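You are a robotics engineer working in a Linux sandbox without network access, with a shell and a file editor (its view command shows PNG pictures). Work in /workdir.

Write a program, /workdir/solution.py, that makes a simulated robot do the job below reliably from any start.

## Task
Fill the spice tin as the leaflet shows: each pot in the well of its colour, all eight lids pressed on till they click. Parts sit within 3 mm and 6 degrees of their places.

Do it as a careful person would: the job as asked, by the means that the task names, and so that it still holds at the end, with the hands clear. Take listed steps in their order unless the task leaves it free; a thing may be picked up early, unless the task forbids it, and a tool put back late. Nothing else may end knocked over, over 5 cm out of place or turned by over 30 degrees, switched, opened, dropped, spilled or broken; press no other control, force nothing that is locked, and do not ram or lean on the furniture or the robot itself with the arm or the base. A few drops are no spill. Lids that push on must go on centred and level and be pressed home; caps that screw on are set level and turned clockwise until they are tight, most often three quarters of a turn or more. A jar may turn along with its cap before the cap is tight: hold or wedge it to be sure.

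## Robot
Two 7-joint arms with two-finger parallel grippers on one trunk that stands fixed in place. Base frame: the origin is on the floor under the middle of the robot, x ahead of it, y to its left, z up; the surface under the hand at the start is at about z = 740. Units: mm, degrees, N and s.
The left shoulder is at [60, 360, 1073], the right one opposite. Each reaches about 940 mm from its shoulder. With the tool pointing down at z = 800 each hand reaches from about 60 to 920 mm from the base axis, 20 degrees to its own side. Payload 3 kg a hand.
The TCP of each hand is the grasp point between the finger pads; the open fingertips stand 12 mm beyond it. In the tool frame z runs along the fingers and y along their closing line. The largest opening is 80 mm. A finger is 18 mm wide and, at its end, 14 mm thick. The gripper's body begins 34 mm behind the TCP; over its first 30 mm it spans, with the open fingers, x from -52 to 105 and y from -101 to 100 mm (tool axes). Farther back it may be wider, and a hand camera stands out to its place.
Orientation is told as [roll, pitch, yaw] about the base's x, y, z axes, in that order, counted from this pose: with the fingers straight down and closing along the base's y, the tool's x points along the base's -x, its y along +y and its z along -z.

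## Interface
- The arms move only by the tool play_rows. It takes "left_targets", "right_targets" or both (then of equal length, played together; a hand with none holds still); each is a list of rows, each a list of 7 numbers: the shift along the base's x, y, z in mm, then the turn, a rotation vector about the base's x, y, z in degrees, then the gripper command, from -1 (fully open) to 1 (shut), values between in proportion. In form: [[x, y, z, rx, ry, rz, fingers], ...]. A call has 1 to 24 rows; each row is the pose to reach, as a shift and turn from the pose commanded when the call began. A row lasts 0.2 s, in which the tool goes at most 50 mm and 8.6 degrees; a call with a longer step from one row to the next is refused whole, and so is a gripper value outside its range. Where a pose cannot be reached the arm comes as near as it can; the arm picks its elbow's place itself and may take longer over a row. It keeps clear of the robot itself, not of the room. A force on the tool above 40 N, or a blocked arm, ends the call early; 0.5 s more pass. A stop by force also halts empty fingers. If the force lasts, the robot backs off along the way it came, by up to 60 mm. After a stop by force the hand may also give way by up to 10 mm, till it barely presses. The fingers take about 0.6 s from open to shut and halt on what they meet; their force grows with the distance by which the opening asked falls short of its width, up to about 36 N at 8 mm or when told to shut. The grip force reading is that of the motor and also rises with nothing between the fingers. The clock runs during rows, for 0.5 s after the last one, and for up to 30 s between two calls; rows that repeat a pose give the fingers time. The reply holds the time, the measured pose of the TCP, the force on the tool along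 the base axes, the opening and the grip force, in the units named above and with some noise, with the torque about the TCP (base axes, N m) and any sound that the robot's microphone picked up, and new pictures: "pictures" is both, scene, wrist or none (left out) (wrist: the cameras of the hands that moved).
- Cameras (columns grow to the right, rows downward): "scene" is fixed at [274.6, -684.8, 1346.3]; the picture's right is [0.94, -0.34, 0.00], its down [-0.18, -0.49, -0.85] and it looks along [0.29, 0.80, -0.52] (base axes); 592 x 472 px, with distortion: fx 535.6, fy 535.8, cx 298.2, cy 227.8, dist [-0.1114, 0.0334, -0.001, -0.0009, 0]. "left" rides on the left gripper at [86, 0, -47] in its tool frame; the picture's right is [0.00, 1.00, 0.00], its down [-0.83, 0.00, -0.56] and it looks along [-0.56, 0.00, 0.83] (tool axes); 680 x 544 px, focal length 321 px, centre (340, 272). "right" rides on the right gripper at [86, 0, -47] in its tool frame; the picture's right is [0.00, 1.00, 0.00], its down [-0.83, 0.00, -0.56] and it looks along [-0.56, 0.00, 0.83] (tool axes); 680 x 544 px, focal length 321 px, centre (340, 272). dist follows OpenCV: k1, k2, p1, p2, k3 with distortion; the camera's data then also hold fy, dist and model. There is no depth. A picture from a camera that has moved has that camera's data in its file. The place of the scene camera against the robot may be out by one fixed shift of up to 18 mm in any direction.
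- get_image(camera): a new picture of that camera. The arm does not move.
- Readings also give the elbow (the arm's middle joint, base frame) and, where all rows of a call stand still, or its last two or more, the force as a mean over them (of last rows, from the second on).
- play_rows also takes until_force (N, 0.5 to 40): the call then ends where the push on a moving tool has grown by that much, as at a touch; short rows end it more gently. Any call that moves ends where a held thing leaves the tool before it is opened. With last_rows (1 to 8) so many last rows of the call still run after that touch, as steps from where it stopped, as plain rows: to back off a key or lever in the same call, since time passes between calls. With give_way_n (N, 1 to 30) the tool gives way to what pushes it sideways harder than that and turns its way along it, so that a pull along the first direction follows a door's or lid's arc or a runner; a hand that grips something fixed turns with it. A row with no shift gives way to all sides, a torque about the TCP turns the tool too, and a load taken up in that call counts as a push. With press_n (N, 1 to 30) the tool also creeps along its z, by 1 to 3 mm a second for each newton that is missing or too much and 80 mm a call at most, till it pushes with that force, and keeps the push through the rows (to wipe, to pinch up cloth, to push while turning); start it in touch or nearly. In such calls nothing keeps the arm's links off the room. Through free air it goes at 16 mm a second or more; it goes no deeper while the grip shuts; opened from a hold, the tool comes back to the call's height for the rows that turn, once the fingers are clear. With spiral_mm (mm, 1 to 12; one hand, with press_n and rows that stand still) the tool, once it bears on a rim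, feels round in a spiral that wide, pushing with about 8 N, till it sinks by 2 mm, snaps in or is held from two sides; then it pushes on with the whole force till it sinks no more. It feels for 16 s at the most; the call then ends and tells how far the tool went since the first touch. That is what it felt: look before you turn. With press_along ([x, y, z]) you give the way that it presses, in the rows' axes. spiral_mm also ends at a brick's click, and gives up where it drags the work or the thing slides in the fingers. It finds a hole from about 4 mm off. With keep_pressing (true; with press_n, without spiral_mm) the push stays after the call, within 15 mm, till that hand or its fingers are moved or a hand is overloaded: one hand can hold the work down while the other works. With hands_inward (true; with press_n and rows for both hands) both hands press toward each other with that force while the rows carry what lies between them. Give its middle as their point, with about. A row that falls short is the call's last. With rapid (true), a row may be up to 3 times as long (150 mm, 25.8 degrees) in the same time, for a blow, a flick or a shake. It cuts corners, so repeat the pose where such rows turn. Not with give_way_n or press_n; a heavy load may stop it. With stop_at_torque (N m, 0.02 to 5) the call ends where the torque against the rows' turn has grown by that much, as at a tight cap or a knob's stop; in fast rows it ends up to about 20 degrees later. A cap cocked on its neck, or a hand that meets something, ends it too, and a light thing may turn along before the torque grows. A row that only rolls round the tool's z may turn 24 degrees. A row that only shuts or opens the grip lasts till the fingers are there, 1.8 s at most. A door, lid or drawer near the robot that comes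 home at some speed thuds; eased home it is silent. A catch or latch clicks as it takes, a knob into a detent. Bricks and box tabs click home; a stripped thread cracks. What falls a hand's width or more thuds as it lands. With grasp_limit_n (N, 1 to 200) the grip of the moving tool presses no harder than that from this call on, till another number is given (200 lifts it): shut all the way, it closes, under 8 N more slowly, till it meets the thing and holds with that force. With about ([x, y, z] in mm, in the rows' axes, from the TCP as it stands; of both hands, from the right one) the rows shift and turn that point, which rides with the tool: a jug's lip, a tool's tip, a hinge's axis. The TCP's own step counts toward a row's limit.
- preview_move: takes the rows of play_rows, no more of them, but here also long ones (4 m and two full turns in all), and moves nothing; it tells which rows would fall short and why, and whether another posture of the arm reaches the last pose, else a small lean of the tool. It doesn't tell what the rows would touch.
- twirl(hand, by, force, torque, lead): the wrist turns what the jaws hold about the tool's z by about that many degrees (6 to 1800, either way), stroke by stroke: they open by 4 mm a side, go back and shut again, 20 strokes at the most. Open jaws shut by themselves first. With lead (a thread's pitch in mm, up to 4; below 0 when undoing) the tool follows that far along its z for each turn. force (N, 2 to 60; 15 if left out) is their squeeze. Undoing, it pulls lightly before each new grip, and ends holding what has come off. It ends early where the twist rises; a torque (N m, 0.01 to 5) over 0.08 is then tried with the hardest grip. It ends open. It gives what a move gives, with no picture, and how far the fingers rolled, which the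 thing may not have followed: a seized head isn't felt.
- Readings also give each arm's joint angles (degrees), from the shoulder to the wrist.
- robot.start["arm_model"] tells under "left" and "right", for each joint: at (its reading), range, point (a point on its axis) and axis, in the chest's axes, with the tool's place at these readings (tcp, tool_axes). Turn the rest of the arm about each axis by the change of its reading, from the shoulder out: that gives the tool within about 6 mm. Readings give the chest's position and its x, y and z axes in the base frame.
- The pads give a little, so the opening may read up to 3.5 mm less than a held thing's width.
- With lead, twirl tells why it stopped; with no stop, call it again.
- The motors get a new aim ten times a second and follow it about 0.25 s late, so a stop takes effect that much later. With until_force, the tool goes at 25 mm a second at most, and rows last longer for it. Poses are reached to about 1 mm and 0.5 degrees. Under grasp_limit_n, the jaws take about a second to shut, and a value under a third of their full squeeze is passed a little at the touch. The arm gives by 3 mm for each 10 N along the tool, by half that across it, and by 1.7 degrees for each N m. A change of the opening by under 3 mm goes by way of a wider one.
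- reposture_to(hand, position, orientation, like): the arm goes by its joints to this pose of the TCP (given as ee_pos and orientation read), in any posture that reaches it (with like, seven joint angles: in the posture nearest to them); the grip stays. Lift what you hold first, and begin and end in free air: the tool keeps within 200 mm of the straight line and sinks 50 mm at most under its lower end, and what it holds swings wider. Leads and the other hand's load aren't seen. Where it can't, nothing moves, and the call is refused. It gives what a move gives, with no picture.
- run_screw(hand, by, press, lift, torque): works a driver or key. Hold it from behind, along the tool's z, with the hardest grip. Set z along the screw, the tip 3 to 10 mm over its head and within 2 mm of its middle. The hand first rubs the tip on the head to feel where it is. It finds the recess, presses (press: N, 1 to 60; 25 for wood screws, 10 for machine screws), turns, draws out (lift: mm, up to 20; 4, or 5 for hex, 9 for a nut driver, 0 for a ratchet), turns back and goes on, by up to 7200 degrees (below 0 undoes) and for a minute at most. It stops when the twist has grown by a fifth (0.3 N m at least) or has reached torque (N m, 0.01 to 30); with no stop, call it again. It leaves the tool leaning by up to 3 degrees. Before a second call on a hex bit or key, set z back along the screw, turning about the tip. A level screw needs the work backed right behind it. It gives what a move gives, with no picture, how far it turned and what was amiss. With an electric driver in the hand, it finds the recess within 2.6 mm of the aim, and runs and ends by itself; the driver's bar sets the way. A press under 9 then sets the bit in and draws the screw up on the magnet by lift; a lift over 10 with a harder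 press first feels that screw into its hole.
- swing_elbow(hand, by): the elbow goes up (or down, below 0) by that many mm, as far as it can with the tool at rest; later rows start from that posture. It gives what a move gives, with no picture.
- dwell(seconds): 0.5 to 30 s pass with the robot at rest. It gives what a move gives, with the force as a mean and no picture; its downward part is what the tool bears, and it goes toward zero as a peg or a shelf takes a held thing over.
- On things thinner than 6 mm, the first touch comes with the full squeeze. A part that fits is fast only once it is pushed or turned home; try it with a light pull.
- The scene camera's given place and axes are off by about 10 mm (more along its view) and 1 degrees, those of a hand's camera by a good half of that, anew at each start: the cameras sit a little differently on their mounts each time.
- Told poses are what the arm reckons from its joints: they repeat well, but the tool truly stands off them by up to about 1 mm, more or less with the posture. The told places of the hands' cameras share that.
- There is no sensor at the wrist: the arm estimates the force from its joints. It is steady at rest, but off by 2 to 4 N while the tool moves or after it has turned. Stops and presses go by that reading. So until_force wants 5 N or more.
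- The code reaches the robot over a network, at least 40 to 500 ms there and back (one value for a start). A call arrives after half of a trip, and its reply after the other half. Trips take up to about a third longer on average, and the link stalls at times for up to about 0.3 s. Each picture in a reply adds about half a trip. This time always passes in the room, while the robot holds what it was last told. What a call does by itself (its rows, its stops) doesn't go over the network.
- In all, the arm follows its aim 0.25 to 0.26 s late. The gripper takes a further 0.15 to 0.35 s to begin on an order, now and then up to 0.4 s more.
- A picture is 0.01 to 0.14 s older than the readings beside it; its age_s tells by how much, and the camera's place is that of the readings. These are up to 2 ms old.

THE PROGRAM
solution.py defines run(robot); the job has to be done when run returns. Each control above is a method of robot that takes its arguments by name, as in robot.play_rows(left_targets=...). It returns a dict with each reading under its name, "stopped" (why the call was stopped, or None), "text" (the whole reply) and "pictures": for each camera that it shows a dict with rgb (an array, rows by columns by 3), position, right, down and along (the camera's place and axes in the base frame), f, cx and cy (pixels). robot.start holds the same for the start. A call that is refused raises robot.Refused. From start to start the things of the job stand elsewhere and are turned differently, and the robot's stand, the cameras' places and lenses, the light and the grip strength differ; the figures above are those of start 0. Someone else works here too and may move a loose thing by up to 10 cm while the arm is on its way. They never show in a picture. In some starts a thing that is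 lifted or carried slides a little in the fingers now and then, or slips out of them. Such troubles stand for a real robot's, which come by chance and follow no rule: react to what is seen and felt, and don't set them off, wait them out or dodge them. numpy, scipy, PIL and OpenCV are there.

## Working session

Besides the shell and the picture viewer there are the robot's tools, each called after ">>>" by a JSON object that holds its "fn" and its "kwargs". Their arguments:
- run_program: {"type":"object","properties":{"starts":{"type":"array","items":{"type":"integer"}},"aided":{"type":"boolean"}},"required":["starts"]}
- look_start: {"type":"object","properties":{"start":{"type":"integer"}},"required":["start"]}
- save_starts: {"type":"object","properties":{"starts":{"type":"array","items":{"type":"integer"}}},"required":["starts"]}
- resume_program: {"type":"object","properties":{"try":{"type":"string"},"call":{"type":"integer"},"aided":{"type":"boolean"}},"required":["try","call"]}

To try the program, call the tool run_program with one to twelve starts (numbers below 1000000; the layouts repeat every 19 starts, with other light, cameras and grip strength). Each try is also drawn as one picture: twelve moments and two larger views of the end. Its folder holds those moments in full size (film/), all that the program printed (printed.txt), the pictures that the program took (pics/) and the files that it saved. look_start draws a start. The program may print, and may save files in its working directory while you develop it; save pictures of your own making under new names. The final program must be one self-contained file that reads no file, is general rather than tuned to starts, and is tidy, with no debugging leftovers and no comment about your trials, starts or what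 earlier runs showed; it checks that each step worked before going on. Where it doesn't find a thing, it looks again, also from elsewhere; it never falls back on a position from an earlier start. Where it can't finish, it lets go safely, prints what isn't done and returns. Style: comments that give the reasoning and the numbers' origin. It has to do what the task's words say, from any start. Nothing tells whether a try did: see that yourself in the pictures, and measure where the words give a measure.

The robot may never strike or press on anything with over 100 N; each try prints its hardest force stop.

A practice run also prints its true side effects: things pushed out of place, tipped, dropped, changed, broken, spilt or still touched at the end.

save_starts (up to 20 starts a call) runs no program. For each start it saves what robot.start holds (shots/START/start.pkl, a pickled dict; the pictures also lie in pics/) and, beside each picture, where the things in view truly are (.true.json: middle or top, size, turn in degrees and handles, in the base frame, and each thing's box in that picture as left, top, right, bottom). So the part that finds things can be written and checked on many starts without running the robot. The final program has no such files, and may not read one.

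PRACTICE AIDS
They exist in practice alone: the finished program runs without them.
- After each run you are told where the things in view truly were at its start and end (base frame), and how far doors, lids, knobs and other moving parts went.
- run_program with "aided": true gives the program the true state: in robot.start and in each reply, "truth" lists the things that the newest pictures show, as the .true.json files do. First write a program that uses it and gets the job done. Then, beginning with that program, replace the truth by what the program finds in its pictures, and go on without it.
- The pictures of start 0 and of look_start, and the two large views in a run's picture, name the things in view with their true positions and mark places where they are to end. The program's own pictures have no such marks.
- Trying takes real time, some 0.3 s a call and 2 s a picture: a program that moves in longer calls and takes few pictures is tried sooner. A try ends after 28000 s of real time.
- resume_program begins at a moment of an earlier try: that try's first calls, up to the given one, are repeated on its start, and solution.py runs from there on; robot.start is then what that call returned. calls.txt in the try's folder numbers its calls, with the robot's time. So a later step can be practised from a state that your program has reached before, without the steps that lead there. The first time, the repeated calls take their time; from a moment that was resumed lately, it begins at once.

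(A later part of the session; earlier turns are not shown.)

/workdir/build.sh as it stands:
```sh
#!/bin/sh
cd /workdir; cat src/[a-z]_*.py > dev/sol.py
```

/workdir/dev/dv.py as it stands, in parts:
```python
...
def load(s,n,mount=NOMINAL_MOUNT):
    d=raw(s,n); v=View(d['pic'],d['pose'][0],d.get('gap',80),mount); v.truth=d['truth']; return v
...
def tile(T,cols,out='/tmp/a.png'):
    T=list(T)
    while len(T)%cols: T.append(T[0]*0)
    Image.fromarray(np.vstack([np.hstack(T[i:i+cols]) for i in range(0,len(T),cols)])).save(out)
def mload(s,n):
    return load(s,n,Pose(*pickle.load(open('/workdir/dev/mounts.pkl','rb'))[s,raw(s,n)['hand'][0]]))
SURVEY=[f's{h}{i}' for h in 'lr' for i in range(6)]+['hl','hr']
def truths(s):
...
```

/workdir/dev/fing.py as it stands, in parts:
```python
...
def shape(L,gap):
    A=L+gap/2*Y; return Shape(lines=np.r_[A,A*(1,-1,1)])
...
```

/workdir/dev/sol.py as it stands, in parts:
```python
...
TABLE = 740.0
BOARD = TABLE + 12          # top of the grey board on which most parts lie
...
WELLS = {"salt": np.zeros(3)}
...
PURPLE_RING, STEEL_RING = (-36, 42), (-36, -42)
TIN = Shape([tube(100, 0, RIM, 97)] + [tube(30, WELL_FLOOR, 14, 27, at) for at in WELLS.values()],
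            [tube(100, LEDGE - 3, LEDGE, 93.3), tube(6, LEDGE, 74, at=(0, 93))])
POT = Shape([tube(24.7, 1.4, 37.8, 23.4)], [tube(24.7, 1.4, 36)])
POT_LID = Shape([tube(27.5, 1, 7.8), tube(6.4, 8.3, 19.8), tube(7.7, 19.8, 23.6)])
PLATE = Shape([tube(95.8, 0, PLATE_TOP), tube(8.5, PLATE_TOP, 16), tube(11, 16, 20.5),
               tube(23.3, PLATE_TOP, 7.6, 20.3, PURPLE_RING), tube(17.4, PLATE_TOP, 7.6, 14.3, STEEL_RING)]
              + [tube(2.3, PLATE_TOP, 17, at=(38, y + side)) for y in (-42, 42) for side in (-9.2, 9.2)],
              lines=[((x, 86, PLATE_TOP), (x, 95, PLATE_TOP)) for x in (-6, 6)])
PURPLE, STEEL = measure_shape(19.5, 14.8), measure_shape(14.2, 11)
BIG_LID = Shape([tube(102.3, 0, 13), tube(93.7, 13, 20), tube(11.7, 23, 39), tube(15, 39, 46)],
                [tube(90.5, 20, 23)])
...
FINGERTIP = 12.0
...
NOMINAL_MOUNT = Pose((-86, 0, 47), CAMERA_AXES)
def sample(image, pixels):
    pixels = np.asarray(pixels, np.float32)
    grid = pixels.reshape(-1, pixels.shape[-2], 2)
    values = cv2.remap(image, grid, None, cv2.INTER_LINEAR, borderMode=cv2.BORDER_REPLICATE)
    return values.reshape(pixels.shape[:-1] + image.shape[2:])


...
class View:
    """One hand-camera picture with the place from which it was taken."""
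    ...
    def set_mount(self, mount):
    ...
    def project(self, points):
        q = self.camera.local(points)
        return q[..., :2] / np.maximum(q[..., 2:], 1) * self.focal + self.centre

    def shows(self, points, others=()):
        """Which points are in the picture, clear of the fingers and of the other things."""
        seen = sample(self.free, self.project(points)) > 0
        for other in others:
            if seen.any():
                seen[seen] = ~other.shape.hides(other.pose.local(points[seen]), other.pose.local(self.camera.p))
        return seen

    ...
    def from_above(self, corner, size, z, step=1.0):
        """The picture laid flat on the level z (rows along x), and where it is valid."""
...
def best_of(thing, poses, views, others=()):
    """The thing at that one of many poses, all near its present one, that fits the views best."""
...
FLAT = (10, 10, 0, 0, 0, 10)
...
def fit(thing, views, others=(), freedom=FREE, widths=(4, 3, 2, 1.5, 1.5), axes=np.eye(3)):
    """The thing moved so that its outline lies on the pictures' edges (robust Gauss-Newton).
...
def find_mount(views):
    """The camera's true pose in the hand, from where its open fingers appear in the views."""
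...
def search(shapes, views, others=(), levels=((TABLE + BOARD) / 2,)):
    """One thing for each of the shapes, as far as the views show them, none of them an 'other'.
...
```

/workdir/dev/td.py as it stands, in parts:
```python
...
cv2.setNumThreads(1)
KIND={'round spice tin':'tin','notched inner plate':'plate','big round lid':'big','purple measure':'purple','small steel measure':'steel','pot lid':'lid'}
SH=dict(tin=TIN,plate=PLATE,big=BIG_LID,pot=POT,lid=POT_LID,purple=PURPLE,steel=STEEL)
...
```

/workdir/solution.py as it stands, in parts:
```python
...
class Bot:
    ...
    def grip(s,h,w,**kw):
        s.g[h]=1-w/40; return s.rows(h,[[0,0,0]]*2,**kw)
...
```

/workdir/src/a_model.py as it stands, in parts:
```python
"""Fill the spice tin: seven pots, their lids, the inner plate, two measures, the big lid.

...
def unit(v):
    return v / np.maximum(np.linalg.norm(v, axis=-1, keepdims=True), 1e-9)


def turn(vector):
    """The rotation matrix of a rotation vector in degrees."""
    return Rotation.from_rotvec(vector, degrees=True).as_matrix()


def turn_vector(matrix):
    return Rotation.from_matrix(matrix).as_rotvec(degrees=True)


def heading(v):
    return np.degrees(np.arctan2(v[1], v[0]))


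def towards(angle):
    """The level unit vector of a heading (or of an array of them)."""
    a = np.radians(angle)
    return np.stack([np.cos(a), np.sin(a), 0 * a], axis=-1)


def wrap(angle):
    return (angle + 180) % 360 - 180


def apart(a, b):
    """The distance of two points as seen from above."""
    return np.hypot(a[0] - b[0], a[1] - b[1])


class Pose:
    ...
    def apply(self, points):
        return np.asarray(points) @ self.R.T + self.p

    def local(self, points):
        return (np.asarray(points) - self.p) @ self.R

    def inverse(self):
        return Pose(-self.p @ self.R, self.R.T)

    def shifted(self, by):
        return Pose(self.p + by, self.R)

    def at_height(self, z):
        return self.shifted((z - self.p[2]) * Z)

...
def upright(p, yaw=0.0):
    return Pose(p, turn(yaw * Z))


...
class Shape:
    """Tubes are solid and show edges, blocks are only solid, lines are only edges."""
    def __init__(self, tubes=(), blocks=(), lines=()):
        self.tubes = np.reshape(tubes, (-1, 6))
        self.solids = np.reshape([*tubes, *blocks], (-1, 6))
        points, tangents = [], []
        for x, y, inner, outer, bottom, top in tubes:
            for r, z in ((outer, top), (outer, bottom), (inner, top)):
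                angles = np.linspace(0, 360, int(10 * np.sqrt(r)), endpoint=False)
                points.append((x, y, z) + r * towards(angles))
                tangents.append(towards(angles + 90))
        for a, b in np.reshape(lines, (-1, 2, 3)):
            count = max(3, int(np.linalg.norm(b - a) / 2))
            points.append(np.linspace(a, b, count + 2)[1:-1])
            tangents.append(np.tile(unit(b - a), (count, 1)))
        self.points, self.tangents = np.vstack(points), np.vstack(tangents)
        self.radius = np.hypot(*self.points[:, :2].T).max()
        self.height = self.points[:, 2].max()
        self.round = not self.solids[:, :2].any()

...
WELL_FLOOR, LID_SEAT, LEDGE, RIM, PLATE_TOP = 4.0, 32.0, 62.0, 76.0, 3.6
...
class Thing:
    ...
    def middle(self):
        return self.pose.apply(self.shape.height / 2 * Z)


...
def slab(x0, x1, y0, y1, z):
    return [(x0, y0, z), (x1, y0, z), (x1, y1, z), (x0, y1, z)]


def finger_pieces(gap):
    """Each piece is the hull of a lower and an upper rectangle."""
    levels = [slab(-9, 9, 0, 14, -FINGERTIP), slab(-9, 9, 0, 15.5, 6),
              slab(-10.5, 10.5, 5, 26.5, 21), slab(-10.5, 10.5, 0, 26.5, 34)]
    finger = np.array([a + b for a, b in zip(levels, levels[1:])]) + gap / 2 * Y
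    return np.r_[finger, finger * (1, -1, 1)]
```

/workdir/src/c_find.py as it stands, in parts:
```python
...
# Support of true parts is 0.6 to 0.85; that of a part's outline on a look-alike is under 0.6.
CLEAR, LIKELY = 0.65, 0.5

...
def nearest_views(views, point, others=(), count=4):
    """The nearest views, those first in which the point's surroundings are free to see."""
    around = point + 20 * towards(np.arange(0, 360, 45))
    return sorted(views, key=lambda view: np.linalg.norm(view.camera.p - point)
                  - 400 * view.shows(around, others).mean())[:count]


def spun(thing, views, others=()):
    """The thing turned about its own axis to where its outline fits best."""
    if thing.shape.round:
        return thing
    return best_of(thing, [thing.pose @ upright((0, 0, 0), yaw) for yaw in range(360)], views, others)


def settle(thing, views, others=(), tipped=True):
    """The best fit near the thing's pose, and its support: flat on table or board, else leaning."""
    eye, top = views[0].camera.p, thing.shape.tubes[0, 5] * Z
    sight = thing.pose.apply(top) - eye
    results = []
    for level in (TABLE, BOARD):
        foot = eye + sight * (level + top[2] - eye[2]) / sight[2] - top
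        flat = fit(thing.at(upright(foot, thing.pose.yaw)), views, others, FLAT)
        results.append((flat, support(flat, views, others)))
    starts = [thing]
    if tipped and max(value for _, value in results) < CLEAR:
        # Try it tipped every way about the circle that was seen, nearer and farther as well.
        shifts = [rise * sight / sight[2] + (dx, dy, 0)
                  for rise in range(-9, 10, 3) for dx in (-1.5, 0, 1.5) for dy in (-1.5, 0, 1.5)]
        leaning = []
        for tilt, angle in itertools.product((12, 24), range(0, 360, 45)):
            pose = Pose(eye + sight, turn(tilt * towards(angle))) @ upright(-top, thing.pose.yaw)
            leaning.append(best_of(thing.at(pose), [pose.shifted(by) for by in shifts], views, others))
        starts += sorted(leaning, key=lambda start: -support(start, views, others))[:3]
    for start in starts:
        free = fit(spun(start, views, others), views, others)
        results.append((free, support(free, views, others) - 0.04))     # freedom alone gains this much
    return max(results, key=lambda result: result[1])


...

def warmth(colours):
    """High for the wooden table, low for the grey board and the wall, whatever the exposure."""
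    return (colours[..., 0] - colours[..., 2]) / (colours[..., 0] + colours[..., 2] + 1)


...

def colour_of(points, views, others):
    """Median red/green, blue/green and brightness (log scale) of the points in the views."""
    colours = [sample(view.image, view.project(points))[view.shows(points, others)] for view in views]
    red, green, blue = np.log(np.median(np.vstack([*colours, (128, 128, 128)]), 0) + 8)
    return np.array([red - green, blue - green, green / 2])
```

```bash
cd /workdir; python - <<'E'
s=open('/workdir/src/c_find.py').read()
s=s[:s.index("def warmth")]
s=s.replace('''    return best_of(thing, [thing.pose @ upright((0, 0, 0), yaw) for yaw in range(360)], views, others)
''','''    # A measure across the board's edge (12 high, 88 from the bowl) slopes by up to 9 degrees.
    slopes = (0, -4.5, 4.5, -9, 9) if thing.shape in (PURPLE, STEEL) else (0,)
    turns = Rotation.from_euler("ZY", list(itertools.product(range(360), slopes)), degrees=True)
    return best_of(thing, [thing.pose @ Pose(R=R) for R in turns.as_matrix()], views, others)
''')
s=s.replace('''    starts = [thing]
    if tipped and max(value for _, value in results) < CLEAR:
''','''    starts = [thing] if max(value for _, value in results) < CLEAR else []
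    if tipped and starts:
''')
s=s.replace("free = fit(spun(start, views, others), views, others)","free = fit(start, views, others)")
s=s.replace("CLEAR, LIKELY = 0.65, 0.5","CLEAR, LIKELY = 0.7, 0.5")
s+='''def colour_of(points, views, others):
    """Median red/green, blue/green and brightness (log scale) of the points in the views."""
    colours = [sample(view.image, view.project(points))[view.shows(points, others)] for view in views]
    red, green, blue = np.log(np.median(np.vstack([*colours, (128, 128, 128)]), 0) + 8)
    return np.array([red - green, blue - green, green / 2])


# Mean colour_of each spice and of each well's floor; light and camera change them by about 0.1.
SPICE_COLOURS = {"salt": (0, 0, 2.6), "chilli": (0.8, -0.15, 2.0), "turmeric": (0.3, -1.15, 2.45),
                 "mustard": (0.1, 0, 1.95), "curry leaf": (-0.2, -0.4, 2.2), "dal": (0.25, -0.8, 2.4),
                 "cumin": (0.15, -0.2, 2.15)}
WELL_COLOURS = {"salt": (0, 0, 2.5), "chilli": (0.55, -0.05, 2.05), "turmeric": (0.2, -1.15, 2.3),
                "mustard": (0, 0, 1.8), "curry leaf": (-0.55, -0.55, 2.2), "dal": (0.55, -0.5, 2.1),
                "cumin": (0.2, -0.1, 2.05)}
PATCH = 18 * towards(np.arange(0, 360, 10))         # inside a pot's or well's rim, outside a lid's knob


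def name_pots(pots, names, views, others):
    """Give each pot one of the names, so that the spices' colours agree best over all."""
    if not pots:
        return
    colours = [colour_of(pot.pose.apply(PATCH + 36.5 * Z), nearest_views(views, pot.middle), others) for pot in pots]
    misfit = [[np.sum((colour - SPICE_COLOURS[name]) ** 2) for name in names] for colour in colours]
    for i, j in zip(*linear_sum_assignment(misfit)):
        pots[i].name = names[j]


def turned_by_colour(tin, views, filled=()):
    """The wells' outline repeats every 60 degrees: take the turn at which their colours agree."""
    def misfit(pose):
        total = 0
        for name, at in WELLS.items():
            z, expected = (41, SPICE_COLOURS[name]) if name in filled else (8, WELL_COLOURS[name])
            total += np.sum((colour_of(pose.apply(at + PATCH + z * Z), views, [Thing("", TIN, pose)]) - expected) ** 2)
        return total
    return tin.at(min((tin.pose @ upright((0, 0, 0), yaw) for yaw in range(0, 360, 60)), key=misfit))


class Room:
    """The board, the wall at the table's left end and the leaflet that leans behind the board."""

    SIZE = np.array([335, 850])         # of the board, which lies square to the table

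    def __init__(self, views, tin):
        corner, size = np.round(tin.pose.p[:2] - (330, 700)), (560, 1400)
        boardlike, woodlike = np.zeros((2, *size), np.float32)
        for view in views:
            flat, valid = view.from_above(corner, size, BOARD)
            warmth = np.ma.array((flat[..., 0] - flat[..., 2]) / (flat[..., 0] + flat[..., 2] + 1), mask=~valid)
            # Grey board lies just in front of the tin, bare wood at the near end of this window.
            grey, wood = np.ma.median(warmth[165:225, 550:850]), np.ma.median(warmth[:70, 450:950])
            share = (warmth - grey) / (wood - grey)
            boardlike += np.ma.clip(1 - 3 * abs(share), -1, 1).filled(0)
            woodlike += ((abs(share - 1) < 0.4) - 0.4).filled(0)
        sums = cv2.boxFilter(boardlike, -1, tuple(self.SIZE[::-1]), anchor=(0, 0), borderType=cv2.BORDER_CONSTANT)
        self.middle = corner + np.unravel_index(np.argmax(sums), size) + self.SIZE / 2
        self.left_end = corner[1] + np.argmax(np.cumsum(woodlike[:100].sum(0)))

    def off_board(self, points):
        """How far outside the board's outline the points are; negative inside."""
        return (abs(np.asarray(points)[..., :2] - self.middle) - self.SIZE / 2).max(-1)

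    def clearance(self, points):
        x, y, z = np.moveaxis(points, -1, 0)
        # The leaflet's foot is at least 15 behind the board, and it leans back by 30 degrees.
        leaflet = self.middle[0] + self.SIZE[0] / 2 + 15 + 0.57 * (z - TABLE) - x
        return np.minimum.reduce([z - TABLE, np.maximum(z - BOARD, self.off_board(points) - 2),
                                  self.left_end - 10 - y, leaflet])
'''
open('/workdir/src/c_find.py','w').write(s)
E
cat > src/d_plan.py <<'E'


# ------------------------------------------------------------------------------ planning

SHOULDERS = {"left": np.array([60.0, 360, 1073]), "right": np.array([60.0, -360, 1073])}
SIDES = {"left": 1, "right": -1}
ROOMY = 12.0        # a clearance beyond which more is no better


def hull_points(corners, spacing):
    """Points on the bottom and the sides of a piece given by its lower and upper rectangle."""
    corners = np.array(corners, float)

    def between(a, b):
        return np.linspace(a, b, int(np.ceil(np.linalg.norm(b - a, axis=-1).max() / spacing)) + 1)
    sides = [between(a, b) for level in between(corners[:4], corners[4:]) for a, b in zip(level, np.roll(level, 1, 0))]
    bottom = between(between(corners[0], corners[1]), between(corners[3], corners[2])).reshape(-1, 3)
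    return np.unique(np.vstack([*sides, bottom]), axis=0)


# Palm, cable box, camera and its stalk, each drawn 3 wider and 1 lower than measured.
BODY_PIECES = [slab(-23, 23, -104, 104, 33) + slab(-23, 23, -104, 104, 80),
               slab(25, 55, -21, 21, 44) + slab(25, 55, -21, 21, 83),
               slab(-111, -69, -16, 16, 47) + slab(-111, -69, -16, 16, 82),
               slab(-72, -28, -9, 9, 68) + slab(-72, -28, -9, 9, 69),
               slab(-35, 35, -104, 104, 88) + slab(-35, 35, -104, 104, 100)]
FINGER_POINTS = np.vstack([hull_points(piece, 5) for piece in finger_pieces(0.01)])
BODY_POINTS = np.vstack([hull_points(piece, 8) for piece in BODY_PIECES])


def hand_points(R, p, gaps):
    """Surface points of the hand for each of many poses and openings."""
    fingers = FINGER_POINTS + np.multiply.outer(gaps / 2, np.sign(FINGER_POINTS) * Y)
    R = np.swapaxes(R, 1, 2)
    return np.concatenate([fingers @ R, BODY_POINTS @ R], 1) + p[:, None]


def distance_to(thing, points, girth=0.0):
    """How far points (or level discs) are from the thing; what is under it counts as inside."""
    x, y, inner, outer, _, top = thing.shape.solids.T[:, :, None]
    px, py, pz = thing.pose.local(points).T
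    radial = np.hypot(px - x, py - y)
    sideways = np.maximum(radial - outer, inner - radial) - girth
    return np.maximum(np.maximum(sideways, pz - top).min(0), -pz - 12)


def clearance(R, p, gaps, things, room=None):
    """The hand's least distance from the things and the room, for each of many poses."""
    points = hand_points(R, p, gaps)
    least = np.full(len(p), ROOMY)
    if room:
        least = np.minimum(least, room.clearance(points).min(1))
    ceiling = max(thing.middle[2] + thing.shape.height for thing in things) + ROOMY
    owner, points = np.nonzero(points[..., 2] < ceiling)[0], points[points[..., 2] < ceiling]
    for thing in things:
        span = thing.shape.radius + 2 * ROOMY
        if apart(p.T, thing.middle).min() < span + 130:
            top = thing.shape.height + ROOMY
            near = (points @ thing.pose.R[:, 2] < thing.pose.p @ thing.pose.R[:, 2] + top)
            near[near] = apart(points[near].T, thing.middle) < span
            np.minimum.at(least, owner[near], distance_to(thing, points[near]))
    return least


def wrist_turn(side, yaw, p):
    """The last joint's angle (range -209 to 119) at which the hand has this yaw at this place."""
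    return wrap(SIDES[side] * (yaw - heading((p - SHOULDERS[side]).T)) + 45) - 45


def strain(side, R, p, things=()):
    """The cost of many hand poses for one arm: infinite where it cannot take them."""
    axis = R[:, :, 2]
    # By the arm model, the wrist lies 207 up the hand's axis and 88 from there toward the
    # shoulder, and gets 719 from the shoulder at the most.
    flange = p + 207 * axis
    back = SHOULDERS[side] - flange
    wrist = flange + 88 * unit(back - axis * (back * axis).sum(1, keepdims=True))
    stretch = np.linalg.norm(wrist - SHOULDERS[side], axis=1)
    twist = wrist_turn(side, heading((R[:, 0, 0] + R[:, 1, 1], R[:, 1, 0] - R[:, 0, 1])), p)
    possible = (stretch < 712) & (stretch > 240) & (twist > -188) & (twist < 98) & (axis[:, 2] > 0.6)
    for thing in things:
        possible &= distance_to(thing, wrist - 70 * Z, girth=90) > 0
    return np.where(possible, (np.maximum(stretch - 690, 0) / 14) ** 2 + (twist / 150) ** 2, np.inf)


class Grasps:
    """The ways to hold a shape, as arrays of hand poses in its frame.

    A hold is (point between the pads, lowest level for the fingertips, width, turns of the hand
    about the part's axis, greatest lean, reluctance). The hand leans only about its closing
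    line, so that the pads stay flat on the part.
    """

    def __init__(self, shape, *holds):
        rows = []
        for point, lowest, width, spins, most, reluctance in holds:
            for lean, spin in itertools.product(range(-most, most + 1, 5), spins):
                R, a = turn(spin * Z) @ turn(lean * Y), np.radians(abs(lean))
                p = point + R[:, 2] * (FINGERTIP + (lowest - point[2] + 9 * np.sin(a)) / np.cos(a))
                rows.append((R, p, float(width), lean, reluctance + (abs(lean) / 10) ** 1.5))
        columns = [np.array(column) for column in zip(*rows)]
        fits = clearance(columns[0], columns[1], columns[2] + 4, [Thing("", shape, Pose())]) > 1.2
        self.R, self.p, self.width, self.lean, self.cost = (column[fits] for column in columns)

    def pose(self, i):
        return Pose(self.p[i], self.R[i])


ALL_ROUND = range(0, 360, 4)


def measure_grasps(shape):
    """By the handle if possible, else by the bowl, above the 4 mm ring that it goes into."""
    top, radius = shape.height, shape.tubes[0, 3]
    return Grasps(shape, ((0, 0, top - 1), 5.5, 2 * radius, ALL_ROUND, 45, 3),
                  *[((x, 0, top - 1), top - 7, 10, (0, 180), 35, x / 50) for x in (36, 48, 60, 76)])


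GRASPS = {POT: Grasps(POT, ((0, 0, 32), 25, 50, ALL_ROUND, 25, 0)),
          POT_LID: Grasps(POT_LID, ((0, 0, 21.5), 10.5, 16, ALL_ROUND, 25, 0)),
          PLATE: Grasps(PLATE, ((0, 0, 18), 6, 22, ALL_ROUND, 20, 0)),
          BIG_LID: Grasps(BIG_LID, ((0, 0, 42), 31, 30, ALL_ROUND, 20, 0)),
          PURPLE: measure_grasps(PURPLE), STEEL: measure_grasps(STEEL)}
WIDE, NARROW = 18.0, 5.0        # how much wider than the part the fingers open: at ease, and when cramped


def pot_drop(lean):
    """The palm would meet the tin's rim: a pot is let go this high, already inside its well's ring."""
    return 4.5 + 0.36 * abs(lean)


def costs(R, p, gaps, things, room):
    """For each arm, the cost of many hand poses: strain, and nearness to anything."""
    by_side = {side: strain(side, R, p, things) for side in SIDES}
    usable = np.isfinite(np.minimum(*by_side.values()))
    nearness = np.full(len(p), np.inf)
    if usable.any():
        free = clearance(R[usable], p[usable], gaps[usable], things, room)
        nearness[usable] = np.where(free > 0.8, 8 / np.maximum(free, 0.8), np.inf)
    return {side: value + nearness for side, value in by_side.items()}


def grasp_costs(thing, things, room, in_well=False):
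    """The costs of all grasps of the thing where it is."""
    grasps = GRASPS[thing.shape]
    p = thing.pose.apply(grasps.p) + in_well * np.outer(pot_drop(grasps.lean), Z)
    return costs(thing.pose.R @ grasps.R, p, grasps.width + NARROW, things, room)


def best_carry(shape, here, there):
    """The cheapest (cost, side, grasp) that serves at both ends; a round part may end at any turn."""
    grasps, options = GRASPS[shape], []
    for side in SIDES:
        arrival = there[side].copy()
        if shape.round:
            for lean in np.unique(grasps.lean):
                arrival[grasps.lean == lean] = arrival[grasps.lean == lean].min()
        total = here[side] + arrival + grasps.cost
        options.append((total.min(), side, total.argmin()))
    return min(options)
E
./build.sh; cd dev;  OMP_NUM_THREADS=1 python td.py | grep -v 'pot7 0.[6-9]. lid7 0.[6-9]. purple1 .... steel1 ....  .*s$'; cat > tp.py <<'E'
import time; t0=time.time()
from dv import *
print('import',time.time()-t0,len(FINGER_POINTS),len(BODY_POINTS))
from td import SH
def world(s):
    vs=[mload(s,n) for n in SURVEY]; F=[Thing(n,SH[n],Pose(p,R)) for n,p,R,q in pickle.load(open(f'found{s}.pkl','rb'))]; tr=truths(s)
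    F[0]=tin=turned_by_colour(F[0],nearest_views(vs,F[0].middle)); room=Room(vs[-2:],tin)
    pots=[f for f in F if f.shape is POT]; name_pots(pots,list(WELLS),vs,F)
    for t in tr:
        if t['name'].endswith(' pot'): assert min(pots,key=lambda f:apart(f.pose.p,t['centre'])).name==t['name'][:-4]
        if 'tin' in t['name']: assert abs(wrap(t['yaw']-tin.pose.yaw))<1.5
    if s==29: F.append(Thing('steel',STEEL,upright((913,239,752),87)))
    return F,room
def one(s):
    F,room=world(s); tin=F[0]; o=f'{s} {room.middle} {room.left_end-room.middle[1]} '; t0=time.time()
    def go(th,goal,w=False):
        nonlocal o
        oth=[f for f in F if f is not th]; a=grasp_costs(th,oth,room); b=grasp_costs(th.at(goal),oth,room,w); c,side,i=best_carry(th.shape,a,b); G=GRASPS[th.shape]
        if c>7.5: o+=f'| {th.name} {c:.0f}'+(f'{side[0]}{G.lean[i]}w{G.width[i]:.0f} ' if c<1e9 else ' '+'/'.join(''.join(k[0] for k in x if x[k].min()<1e9) for x in (a,b))+' ')
        th.pose=goal
    N={f.name:f for f in F}; order=['salt']+sorted(list(WELLS)[1:],key=lambda n:-tin.pose.apply(WELLS[n])[0])
    for n in order: go(N[n],tin.pose@Pose(WELLS[n]+4*Z),True)
    for n,l in zip(sorted(order,key=lambda n:tin.pose.apply(WELLS[n])[1]),sorted([f for f in F if f.name=='lid'],key=lambda f:f.pose.p[1])): go(l,tin.pose@Pose(WELLS[n]+36*Z))
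    go(N['plate'],tin.pose@Pose(62*Z))
    for n,r in(('purple',PURPLE_RING),('steel',STEEL_RING)): go(N[n],tin.pose@Pose((*r,65.6)))
    go(N['big'],tin.pose@Pose(66*Z))
    return o+f'{time.time()-t0:.0f}s'
if __name__=='__main__':
    from multiprocessing import Pool
    for o in Pool(2).imap(one,[int(a) for a in sys.argv[1:]] or range(19,38)): print(o,flush=True)
E
OMP_NUM_THREADS=1 python tp.py
```

```text
29 pot7 0.73 lid7 0.64 purple1 0.82 steel0 9.00 
   !small steel measure [915.0, 276.0, 757.0] 999.0 tilt 0.0/0 30s
import 1.166438102722168 560 1314
19 [705.5 181. ] 560.0 | purple 15l-30w39 | steel 15l-25w28 10s
20 [654.5 129. ] 587.0 | purple 13r-20w39 | steel 11l-10w28 12s
21 [656.5  30. ] 590.0 | purple 12r-10w39 | steel 14l-25w28 12s
22 [654.5  79. ] 589.0 | purple 12r-10w39 | steel 9l-25w10 11s
23 [654.5 130. ] 586.0 | purple 17l10w39 | steel 14l-20w28 12s
24 [654.5  80. ] 587.0 | purple 12r-15w39 12s
25 [705.5 180. ] 565.0 | lid 9l10w16 | purple 10l20w10 | steel 10l0w28 11s
26 [654.5 181. ] 544.0 | purple 12l15w39 11s
27 [704.5 -19. ] 592.0 | purple 11r0w39 11s
28 [705.5 130. ] 587.0 | purple 15l-30w39 | steel 15l-25w28 10s
29 [754.5 231. ] 538.0 | curry leaf inf r/l | dal inf l/l | purple 15l-30w39 | steel inf /l | big inf r/l 8s
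30 [755.5 129. ] 586.0 | curry leaf 10l20w50 | lid 11r-25w16 | purple inf r/l | steel 10l0w28 | big inf r/l 8s
31 [654.5  29. ] 590.0 12s
32 [754.5  80. ] 587.0 | purple inf /l 8s
33 [655.5 179. ] 553.0 | purple 10l-5w39 | steel 11l10w28 11s
34 [654.5  80. ] 586.0 | purple 10l0w39 | steel 15l-30w28 12s
35 [704.5  79. ] 586.0 | curry leaf 12r-25w50 | purple 16r-20w39 10s
36 [654.5 229. ] 474.0 | salt inf l/lr | purple 12l15w39 10s
37 [760.5  76. ] 591.0 | turmeric 8l-20w50 | curry leaf 10l20w50 | purple inf /l | steel 15l-25w28 8s
```

```bash
cd /workdir; python - <<'E'
s=open('/workdir/src/c_find.py').read()
s=s.replace("boardlike, woodlike = np.zeros((2, *size), np.float32)","boardlike = np.zeros(size, np.float32)")
s=s.replace("            woodlike += ((abs(share - 1) < 0.4) - 0.4).filled(0)\n","")
s=s.replace("        self.left_end = corner[1] + np.argmax(np.cumsum(woodlike[:100].sum(0)))\n","")
s=s[:s.index("        # The leaflet's foot")]+'''        # The leaflet's foot is at least 15 behind the board, and it leans back by 30 degrees.
        # The table, and with it the free room, ends 175 beyond the board.
        back, left = self.middle + self.SIZE / 2
        return np.minimum.reduce([z - TABLE, np.maximum(z - BOARD, self.off_board(points) - 2),
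                                  back + 15 + 0.57 * (z - TABLE) - x, left + 155 - y])
'''
open('/workdir/src/c_find.py','w').write(s)
E
cat > src/e_arm.py <<'E'


# -------------------------------------------------------------------------------- motion

TRAVEL_LEVEL = BOARD + RIM + 14         # hand and load stay above this on their way


class Setback(Exception):
    """A step did not work out; the job can go on after a fresh look."""


class Arm:
    def __init__(self, robot, side, readings):
        self.robot, self.side, self.readings = robot, side, readings    # both arms share the readings
        self.mount = NOMINAL_MOUNT
        self.opening = 80.0             # as commanded
        self.load = None                # the held thing, with its pose in the hand

    @property
    def pose(self):
        angles = self.readings[self.side + "_orientation"]
        return Pose(self.readings[self.side + "_ee_pos"], Rotation.from_euler("xyz", angles, degrees=True).as_matrix())

    @property
    def gap(self):
        return self.readings[self.side + "_finger_gap"]

    def look(self):
        reply = self.robot.get_image(camera=self.side)
        return View(reply["pictures"][self.side], self.pose.p, self.gap, self.mount)

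    def play(self, poses, **options):
        """One call of rows. They count from the measured pose, which also takes out any sag."""
        start = self.pose
        rows = [[*map(float, np.r_[pose.p - start.p, turn_vector(pose.R @ start.R.T)]), 1 - self.opening / 40]
                for pose in poses]
        try:
            self.readings.update(self.robot.play_rows(**{self.side + "_targets": rows}, **options))
        except self.robot.Refused as refusal:
            raise Setback(f"a move was refused ({refusal})") from refusal
        if self.load and self.gap < 2:
            name, self.load = self.load.name, None
            raise Setback(f"the {name} left the fingers")

    def set_opening(self, opening):
        self.opening = float(min(opening, 80))
        self.play([self.pose] * 2)

    def path(self, start, end, step):
        """Rows on the straight line, turning the way that the last joint has room for."""
        def angles(pose):
            yaw = heading(pose.p - SHOULDERS[self.side]) + SIDES[self.side] * wrist_turn(self.side, pose.yaw, pose.p)
            return np.r_[turn_vector(pose.R @ turn(-yaw * Z))[:2], yaw]
        first, last = angles(start), angles(end)
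        count = int(max(np.linalg.norm(end.p - start.p) / step, np.linalg.norm(last - first) / 7)) + 1
        return [Pose(p, turn(a * (1, 1, 0)) @ turn(a * Z))
                for p, a in zip(np.linspace(start.p, end.p, count + 1), np.linspace(first, last, count + 1))][1:]

    def move(self, *waypoints):
        """Through free air, more slowly with a load."""
        rows = [row for start, end in zip((self.pose, *waypoints), waypoints)
                for row in self.path(start, end, 25 if self.load else 40)]
        for i in range(0, len(rows), 20):
            self.play(rows[i:i + 20] + rows[-1:] * (i + 20 >= len(rows)))
            if self.readings["stopped"]:
                raise Setback(f"the {self.side} arm was stopped ({self.readings['stopped']})")
        if np.linalg.norm(self.pose.p - rows[-1].p) > 5:
            raise Setback(f"the {self.side} arm fell short")

    def over(self, pose):
        """The pose raised, if need be, until hand and load are above the tin."""
        low = hand_points(pose.R[None], pose.p[None], np.array([max(self.gap, self.opening)]))[..., 2].min()
        if self.load:
            low = min(low, (pose @ self.load.pose).apply(self.load.shape.points)[:, 2].min())
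        return pose.shifted(max(TRAVEL_LEVEL - low, 0) * Z)

    def travel(self, pose):
        """Straight up, then across to above the pose."""
        self.move(self.over(self.pose), self.over(pose))

    def feel_to(self, pose, force=8, step=5):
        """Go slowly toward the pose and stop at a touch; return how much of the way is left."""
        way = np.linalg.norm(pose.p - self.pose.p)
        self.play(self.path(self.pose, pose, max(step, way / 23)), until_force=force)
        return np.linalg.norm(pose.p - self.pose.p)

    def park(self):
        home = Pose((330, SIDES[self.side] * 380, 1050))
        if np.linalg.norm(self.pose.p - home.p) > 10:
            self.travel(home)
E
cat > src/f_job.py <<'E'


# ------------------------------------------------------------------------------- the job

PARTS = {"inner plate": PLATE, "big lid": BIG_LID, "purple measure": PURPLE, "steel measure": STEEL}
BIG_LID_SEAT = 66.0


class Slot:
    """A place in the tin for a thing of this name, as a pose in the tin's frame."""

    def __init__(self, name, shape, at, label=None):
        self.name, self.shape, self.seat, self.label = name, shape, Pose(at), label or name
        self.thing = None               # set once a part is seen to sit there


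class Job:
    def __init__(self, robot):
        readings = dict(robot.start)
        self.arms = {side: Arm(robot, side, readings) for side in SIDES}
        self.tin = self.room = self.tin_home = None
        self.loose = []                 # the parts found so far that are not in their places
        self.pots = [Slot(name, POT, at + WELL_FLOOR * Z, name + " pot") for name, at in WELLS.items()]
        self.lids = [Slot("pot lid", POT_LID, pot.seat.p + LID_SEAT * Z, pot.label + "'s lid") for pot in self.pots]
        self.plate = Slot("inner plate", PLATE, LEDGE * Z)
        self.measures = [Slot("purple measure", PURPLE, (*PURPLE_RING, LEDGE + PLATE_TOP)),
                         Slot("steel measure", STEEL, (*STEEL_RING, LEDGE + PLATE_TOP))]
        self.big_lid = Slot("big lid", BIG_LID, BIG_LID_SEAT * Z)
        self.slots = [*self.pots, *self.lids, self.plate, *self.measures, self.big_lid]

    # What is where

    def seated(self):
        return [slot.thing.at(self.tin.pose @ slot.seat) for slot in self.slots if slot.thing]

    def others(self, thing=None):
        return [other for other in (self.tin, *self.seated(), *self.loose) if other is not thing]

    def use(self, side):
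        """That arm, with the other one out of its way."""
        for arm in self.arms.values():
            if arm.side != side:
                arm.park()
        return self.arms[side]

    # Looking

    def get_bearings(self):
        """Calibrate both cameras and find tin and board, from high above the table's near edge."""
        views = []
        for spread in (0, 60):
            for side, sign in SIDES.items():
                arm, own = self.use(side), []
                arm.set_opening(80)
                for x, y, z, pitch in ((500, 300, 1120, 10), (560, 240, 1080, 22), (560, 100, 1100, 5)):
                    arm.travel(Pose((x + spread, sign * (y - spread), z), turn(pitch * Y)))
                    own.append(arm.look())
                self.calibrate(arm, own)
                views += own
            for tin in search([TIN], views):
                self.tin = Thing("tin", TIN, turned_by_colour(tin, nearest_views(views, tin.middle)).pose)
                self.room, self.tin_home = Room(views, tin), tin.pose.p
                return views
        raise Setback("the tin is not to be seen")

    def calibrate(self, arm, views):
        mount, value = find_mount(views)
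        if value < LIKELY:
            raise Setback(f"the {arm.side} camera does not show its fingers")
        arm.mount = mount
        for view in views:
            view.set_mount(mount)

    def scan(self, points, times, views=()):
        """Take pictures until each point is in so many of them, counting the given ones."""
        def sees(view):
            sight = view.camera.p - points
            return view.shows(points, [self.tin]) & (np.linalg.norm(sight, axis=1) < np.minimum(430, 1.5 * sight[:, 2]))

        lacking = np.full(len(points), times) - sum(sees(view) for view in views)
        poses = [Pose((x, y, 990), turn(yaw * Z) @ turn(pitch * Y))
                 for x in range(480, 841, 60) for y in self.room.middle[1] + np.arange(-420, 421, 70)
                 for yaw, pitch in ((0, 20), (0, 0), (0, -15), (-75, 0), (75, 0))]
        R, p = np.array([pose.R for pose in poses]), np.array([pose.p for pose in poses])
        options = []
        for side, cost in costs(R, p, np.full(len(p), 80), [self.tin], self.room).items():
            arm = self.arms[side]
            arm.set_opening(80)
            trial = arm.look()
            for i in np.flatnonzero(cost < 2):
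                trial.camera = poses[i] @ arm.mount
                options.append((side, poses[i], sees(trial)))
        chosen = []
        while options:
            side, pose, seen = max(options, key=lambda option: lacking.clip(0) @ option[2] / (1 + abs(option[1].yaw) / 300))
            if lacking.clip(0) @ seen < 0.015 * len(points):
                break
            chosen.append((side, pose))
            lacking -= seen
            options = [option for option in options if apart(option[1].p, pose.p) > 1]
        fresh = []
        for side, pose in sorted(chosen, key=lambda entry: (entry[0], entry[1].p[1])):
            self.use(side).travel(pose)
            fresh.append(self.arms[side].look())
        return [*views, *fresh]

    def table_points(self):
        (x, y), (half_x, half_y) = self.room.middle, self.room.SIZE / 2
        return np.array(list(itertools.product(np.arange(x - half_x - 100, x + half_x + 10, 30),
                                               np.arange(y - half_y - 80, y + half_y + 90, 30), [BOARD + 15])))

    def missing(self):
        """The empty slots for which no part is known."""
        spare, slots = [thing.name for thing in self.loose], []
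        for slot in self.slots:
            if not slot.thing:
                if slot.name in spare:
                    spare.remove(slot.name)
                else:
                    slots.append(slot)
        return slots

    def take_stock(self, views, **options):
        """Add the missing parts that these views show: large ones first, as they bear small circles."""
        for large in (True, False):
            slots = [slot for slot in self.missing() if (slot.shape.radius > 90) == large]
            found = search([slot.shape for slot in slots], views, self.others(), **options)
            for thing in found:
                thing.name = next(slot.name for slot in slots if slot.shape is thing.shape)
            name_pots([thing for thing in found if thing.shape is POT],
                      [slot.name for slot in slots if slot.shape is POT], views, self.others())
            self.loose += found

    def find_missing(self, near=None):
        """Search round where something was last, in the tin too; failing that, the whole table."""
        points = self.table_points()
        for area in ([] if near is None else [points[apart(points.T, near) < 140]]) + [points]:
            if self.missing() and len(area):
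                views = self.scan(area, 3)
                self.track_tin(views)
                self.take_stock(views)
                self.take_stock(views, levels=BOARD + np.array([18, 42, 66, 90]))

    def track_tin(self, views, others=()):
        """Bring the tin's pose up to date, using what is in it as well; say whether it was seen."""
        done = [slot for slot in self.slots if slot.thing]

        def gathered(kind):
            return np.vstack([getattr(TIN, kind)] + [getattr(slot.shape, kind) + slot.seat.p[[0, 1, 0, 0, 2, 2]]
                                                     * (1, 1, 0, 0, 1, 1) for slot in done])
        whole = Thing("tin", Shape(gathered("tubes"), gathered("blocks")), self.tin.pose)
        views = nearest_views(views, whole.middle, count=3)
        whole = fit(whole, views, others, (5, 5, 0.5, 0, 0, 5), widths=(7, 5, 3, 2, 1.5, 1.5))
        seen = support(whole, views, others) > 0.4
        if seen:
            self.tin.pose = whole.pose
        return seen

    def recheck(self, thing, views):
        """Refine a loose thing's pose in close views; say whether it is still about there."""
        others = self.others(thing)
        poses = [thing.pose.shifted((dx, dy, 0)) for dx in np.arange(-6, 6.1, 0.75) for dy in np.arange(-6, 6.1, 0.75)]
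        seen = fit(best_of(thing, poses, views, others), views, others,
                   FLAT if thing.pose.tilt < 0.1 else (3, 3, 0.2, 0.5, 0.5, 3))
        if support(seen, views, others) < 0.4:
            return False
        thing.pose = seen.pose
        return True

    def check_load(self, arm, view):
        """Refine the load's pose in the hand. Between the pads it can only slide and swing."""
        held = arm.load.at(view.hand @ arm.load.pose)
        held = fit(held, [view], (), (3, 0.3, 3, 0.3, 5, 0.3), (8, 6, 4, 3, 2, 2), view.hand.R)
        arm.load.pose = view.hand.inverse() @ held.pose
        return support(held, [view])

    # Planning

    def plan(self, thing, slot):
        """The arm, the grasp and, if the slot cannot be served from where the thing is, a stopover."""
        others = self.others(thing)
        here = grasp_costs(thing, others, self.room)
        there = grasp_costs(thing.at(self.tin.pose @ slot.seat), others, self.room, thing.shape is POT)
        cost, side, grasp = best_carry(thing.shape, here, there)
        best = cost, side, grasp, None
        if cost > 10 and all(min(table.min() for table in end.values()) < np.inf for end in (here, there)):
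            for pose in self.stopovers(thing):
                between = grasp_costs(thing.at(pose), others, self.room)
                first, side, grasp = best_carry(thing.shape, here, between)
                cost = max(first, best_carry(thing.shape, between, there)[0]) + 4
                if cost < best[0]:
                    best = cost, side, grasp, pose
        return best

    def stopovers(self, thing):
        """A few free, level places for the thing that both arms reach, the handiest first."""
        shape, others = thing.shape, self.others(thing)
        footprint = shape.points[::5] * (1, 1, 0)
        places = []
        for yaw in (thing.pose.yaw,) if shape.round else range(0, 360, 45):
            options = []
            for x, y in itertools.product(range(420, 760, 20), range(-200, 401, 25)):
                pose = upright((x, y, BOARD), yaw)
                outside = self.room.off_board(pose.apply(footprint))
                if outside.max() > -6:
                    if outside.min() < 20 or outside.max() > 190:
                        continue
                    pose = pose.at_height(TABLE)
                free = min(distance_to(other, pose.apply(footprint)).min() for other in others
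                           if other is self.tin or other in self.loose)
                if free > 15:
                    reach = max(apart(pose.p, shoulder) for shoulder in SHOULDERS.values())
                    options.append((max(reach - 680, 0) - 2 * min(free, 100) + 0.1 * apart(pose.p, thing.pose.p), x, y, pose))
            places += [option[-1] for option in sorted(options)[:1]]
        return places

    # Handling

    def pick(self, arm, thing, grasp):
        """Look closely, grip and check the grip. Returns False if the thing has been moved."""
        grasps, planned = GRASPS[thing.shape], thing.pose
        hold, width = grasps.pose(grasp), grasps.width[grasp]
        hand = thing.pose @ hold
        gaps = width + np.linspace(WIDE, NARROW, 6)
        free = clearance(np.tile(hand.R, (6, 1, 1)), np.tile(hand.p, (6, 1)), gaps, self.others(), self.room)
        arm.set_opening(gaps[np.argmax(np.minimum(free, 2.5).round(1))])
        way_out = unit(Z - hand.R[2, 1] * hand.R[:, 1])         # as upright as the pads allow
        arm.travel(hand.shifted(90 * way_out))
        views = [arm.look()]
        if not self.recheck(thing, views):
            return False
        if arm.feel_to((thing.pose @ hold).shifted(32 * way_out)) > 3:
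            raise Setback(f"something is in the way to the {thing.name}")
        views.insert(0, arm.look())
        if not self.recheck(thing, views[:1]) or not self.recheck(thing, views):
            return False
        if arm.feel_to(thing.pose @ hold, step=3) > 3:
            raise Setback(f"the hand touched something at the {thing.name}")
        arm.set_opening(0)
        if not -4.5 < arm.gap - width < 2:                      # the pads give by up to 3.5
            raise Setback(f"the fingers missed the {thing.name}")
        arm.load = thing.at(arm.pose.inverse() @ thing.pose)
        return True

    def hand_for(self, arm, thing, goal):
        """The best hand pose that brings the load to the goal, at any turn if it is round."""
        spins = ALL_ROUND if thing.shape.round else (0,)
        poses = [goal @ upright((0, 0, 0), spin) @ arm.load.pose.inverse() for spin in spins]
        R, p = np.array([pose.R for pose in poses]), np.array([pose.p for pose in poses])
        cost = costs(R, p, np.full(len(p), arm.gap + NARROW), self.others(thing), self.room)[arm.side]
        if cost.min() == np.inf:
            raise Setback(f"the {thing.name} cannot be put there as it is held")
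        return upright((0, 0, 0), spins[cost.argmin()])

    def let_go(self, arm, thing):
        thing.pose, arm.load = arm.pose @ arm.load.pose, None
        arm.set_opening(arm.gap + NARROW)
        arm.move(arm.over(arm.pose.shifted(75 * Z)))

    def set_down(self, arm, thing, place):
        place = place @ self.hand_for(arm, thing, place)
        arm.travel(place @ arm.load.pose.inverse())
        self.check_load(arm, arm.look())
        hand = place @ arm.load.pose.inverse()
        arm.move(arm.over(hand))
        arm.feel_to(hand.shifted(10 * Z))
        arm.feel_to(hand.shifted(-1 * Z), force=6, step=1.5)
        self.let_go(arm, thing)
        thing.pose = place

    def put_in(self, arm, thing, slot):
        """Aim by two pictures that show both load and tin, lower, press a lid home and let go."""
        seat = slot.seat.shifted(pot_drop(arm.load.pose.tilt) * Z) if slot.shape is POT else slot.seat
        seat = seat @ self.hand_for(arm, thing, self.tin.pose @ seat)

        def aim(above):
            return (self.tin.pose @ seat @ arm.load.pose.inverse()).shifted(above * Z)

        arm.travel(aim(60))
        views = []
        for above in (24, 0):
            views.append(arm.look())
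            self.check_load(arm, views[-1])
            held = arm.load.at(views[-1].hand @ arm.load.pose)
            if slot.shape.radius < 90 and not self.track_tin(views[-1:], [held]):
                raise Setback("the tin is not where it was")
            if above and arm.feel_to(aim(above)) > 3:
                raise Setback(f"the {slot.label} met something on its way in")
        arm.move(aim(20))
        if slot.shape in (POT_LID, BIG_LID):
            arm.feel_to(aim(-6), force=14 if slot.shape is POT_LID else 30, step=1.5)
            done = "snap" in arm.readings["text"]
        else:
            done = arm.feel_to(aim(0), force=7, step=1.5) < 3
        if not done:
            raise Setback(f"the {slot.label} did not go home")
        self.let_go(arm, thing)
        slot.thing = thing
        self.loose.remove(thing)

    def fill(self, slot):
        for _ in range(5):
            if slot.thing:
                return
            things = [thing for thing in self.loose if thing.name == slot.name]
            if not things:
                self.find_missing()
                continue
            thing = min(things, key=lambda thing: thing.pose.p[1])
            cost, side, grasp, stopover = self.plan(thing, slot)
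            if cost == np.inf:
                return
            arm = self.use(side)
            if slot.shape.radius > 90:
                self.inspect_tin(arm)
            if not self.pick(arm, thing, grasp):
                self.loose.remove(thing)
                self.find_missing(thing.pose.p)
            elif stopover:
                self.set_down(arm, thing, stopover)
            else:
                self.put_in(arm, thing, slot)

    def inspect_tin(self, arm):
        views = []
        out = heading(self.tin.pose.p - SHOULDERS[arm.side])
        arm.set_opening(80)
        for yaw in (-35, 35):
            arm.travel(Pose(self.tin.pose.p - 30 * towards(out) + 190 * Z, turn((out + yaw) * Z)))
            views.append(arm.look())
        self.track_tin(views)
        return views

    def run(self):
        views = self.get_bearings()
        views = self.scan(self.table_points(), 3, views)
        self.track_tin(views)
        self.take_stock(views)
        self.pots[1:] = sorted(self.pots[1:], key=lambda slot: -self.tin.pose.apply(slot.seat.p)[0])
        self.lids.sort(key=lambda slot: self.tin.pose.apply(slot.seat.p)[1])
        for slot in [*self.pots, *self.lids, self.plate, *self.measures, self.big_lid]:
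            self.fill(slot)
        for arm in self.arms.values():
            arm.park()


def run(robot):
    Job(robot).run()
E
python - <<'E'
s=open('/workdir/src/a_model.py').read()
s=s.replace('''        self.tubes = np.reshape(tubes, (-1, 6))
        self.solids = np.reshape([*tubes, *blocks], (-1, 6))''','''        self.tubes, self.blocks = np.reshape(tubes, (-1, 6)), np.reshape(blocks, (-1, 6))
        self.solids = np.r_[self.tubes, self.blocks]''')
open('/workdir/src/a_model.py','w').write(s)
E
cat > dev/debug_tail.py <<'E'


# ---- DEV ONLY ----
import pickle as _pk, time as _time, traceback as _tb
np.set_printoptions(suppress=True, precision=1, linewidth=250)
_LOG = []; _N = [0]; _TRUTH = [None]; _R = [None]
def log(*a):
    with open('log.txt', 'a') as f: print(f"[{_R[0]['time_s'] if _R[0] else 0:.0f}]", *a, file=f)
_MID = {TIN: (0,0,38), PLATE: (0,0,10.3), BIG_LID: (0,0,23.5), POT: (0,0,19), POT_LID: (0,0,12), PURPLE: (34,0,7.4), STEEL: (37,0,5.4)}
def _err(th):
    if not _TRUTH[0]: return ''
    c = th.pose.apply(_MID[th.shape]); key = {TIN:'spice tin',PLATE:'plate',BIG_LID:'big',POT:' pot',POT_LID:'pot lid',PURPLE:'purple',STEEL:'steel'}[th.shape]
    T = [t for t in _TRUTH[0] if key in t['name'] and np.linalg.norm(c - t['centre']) < 30]
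    if not T: return 'err -'
    t = min(T, key=lambda t: np.linalg.norm(c - t['centre']))
    return f"err {c - t['centre']} tilt {th.pose.tilt:.1f}/{t['tilt']}" + ('' if th.shape.round else f" dyaw {wrap(th.pose.yaw - t['yaw']):.1f}")
def _P(p): return f"{p.p} y{p.yaw:.1f} t{p.tilt:.1f}"
def _look(self):
    reply = self.robot.get_image(camera=self.side); _TRUTH[0] = reply.get('truth'); _N[0] += 1
    v = View(reply["pictures"][self.side], self.pose.p, self.gap, self.mount); v.n = _N[0]
    pic = dict(reply["pictures"][self.side]); pic['rgb'] = cv2.imencode('.jpg', pic['rgb'], [1, 97, cv2.IMWRITE_JPEG_SAMPLING_FACTOR, cv2.IMWRITE_JPEG_SAMPLING_FACTOR_444])[1]
    J = _JOB[0]; S = lambda t: (t.name, t.pose.p, t.pose.R)
    _pk.dump(dict(pic=pic, tcp=self.pose.p, gap=self.gap, mount=(self.mount.p, self.mount.R), truth=_TRUTH[0], side=self.side,
                  load=S(self.load) if self.load else None, world=[S(t) for t in J.others()] if J.tin else [], done=[bool(s.thing) for s in J.slots]), open(f'v{_N[0]:03d}.pkl', 'wb'))
    return v
Arm.look = _look
_JOB = [None]
def _wrap(cls, name, before=None, after=None):
    if not hasattr(cls, name): return
    f = getattr(cls, name)
    def g(self, *a, **k):
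        if before: before(self, *a, **k)
        try: r = f(self, *a, **k)
        except Setback as e:
            if not hasattr(e, 'told'): e.told = 1; log('!! SETBACK in', name, str(e)[:150])
            raise
        if after: after(self, r, *a, **k)
        return r
    setattr(cls, name, g)
def _init(self, r, *a): _JOB[0] = self; _R[0] = self.arms['left'].readings
_wrap(Job, '__init__', after=_init)
def _played(self, r, poses, **k):
    R = self.readings
    extra = [l[:110] for l in R['text'].split('\n') if not l.startswith(('left_','right_','chest','time_s','left joints','right joints'))]
    if extra or k: log('    play', self.side[0], k, 'left', poses[-1].p - self.pose.p, 'F', R[self.side + '_force'], 'gap', self.gap, extra)
_wrap(Arm, 'play', after=_played)
_wrap(Job, 'plan', after=lambda s, r, th, slot: log('PLAN', slot.label, _P(th.pose), f'cost {r[0]:.1f}', r[1], 'lean', GRASPS[th.shape].lean[r[2]], 'w', GRASPS[th.shape].width[r[2]], 'via ' + _P(r[3]) if r[3] else ''))
_wrap(Job, 'recheck', after=lambda s, r, th, views: log('  recheck', [v.n for v in views], r, f'{support(th, views, s.others(th)):.2f}', _P(th.pose), _err(th)))
def _cl(s, r, arm, view):
    h = arm.load.at(view.hand @ arm.load.pose); log('  load', view.n, f'{support(h, [view]):.2f}', arm.load.pose.p, 'axis', np.degrees(arm.load.pose.R[:2, 2]), 'gap', arm.gap, _err(h))
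_wrap(Job, 'check_load', after=_cl)
_wrap(Job, 'pick', after=lambda s, r, arm, th, g: log('  picked', r, arm.load and (arm.load.pose.p, np.degrees(arm.load.pose.R[:2, 2])), arm.gap, arm.readings[arm.side + '_joint angles']))
_SUP = [0]; _support = support
def support(*a, **k):
    _SUP[0] = _support(*a, **k); return _SUP[0]
_wrap(Job, 'track_tin', after=lambda s, r, views, *a: log('  tin', [v.n for v in views][-3:], r, f'{_SUP[0]:.2f}', _P(s.tin.pose), _err(s.tin)))
_wrap(Job, 'take_stock', after=lambda s, r, views, **k: log('STOCK', views[0].n, views[-1].n, k, 'missing', [x.label for x in s.missing()], [(t.name, _P(t.pose)) for t in s.loose if t.pose.tilt > .1]))
_wrap(Job, 'find_missing', before=lambda s, *a, **k: log('!! FIND', [x.label for x in s.missing()], a))
_run = run
def run(robot):
    t = _time.process_time()
    try: _run(robot)
    except BaseException: log(_tb.format_exc()); print(_tb.format_exc()[-300:])
    log('END', [s.label for s in _JOB[0].slots if not s.thing], f'cpu {_time.process_time() - t:.0f} pics {_N[0]}')
E
cat > build.sh <<'E'
#!/bin/sh
cd /workdir; cat src/[a-z]_*.py > dev/sol.py
if [ "$1" = final ]; then cp dev/sol.py solution.py; else cat dev/sol.py dev/debug_tail.py > solution.py; fi
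E
./build.sh; python -c "import solution"
```

```text
(no output)
```

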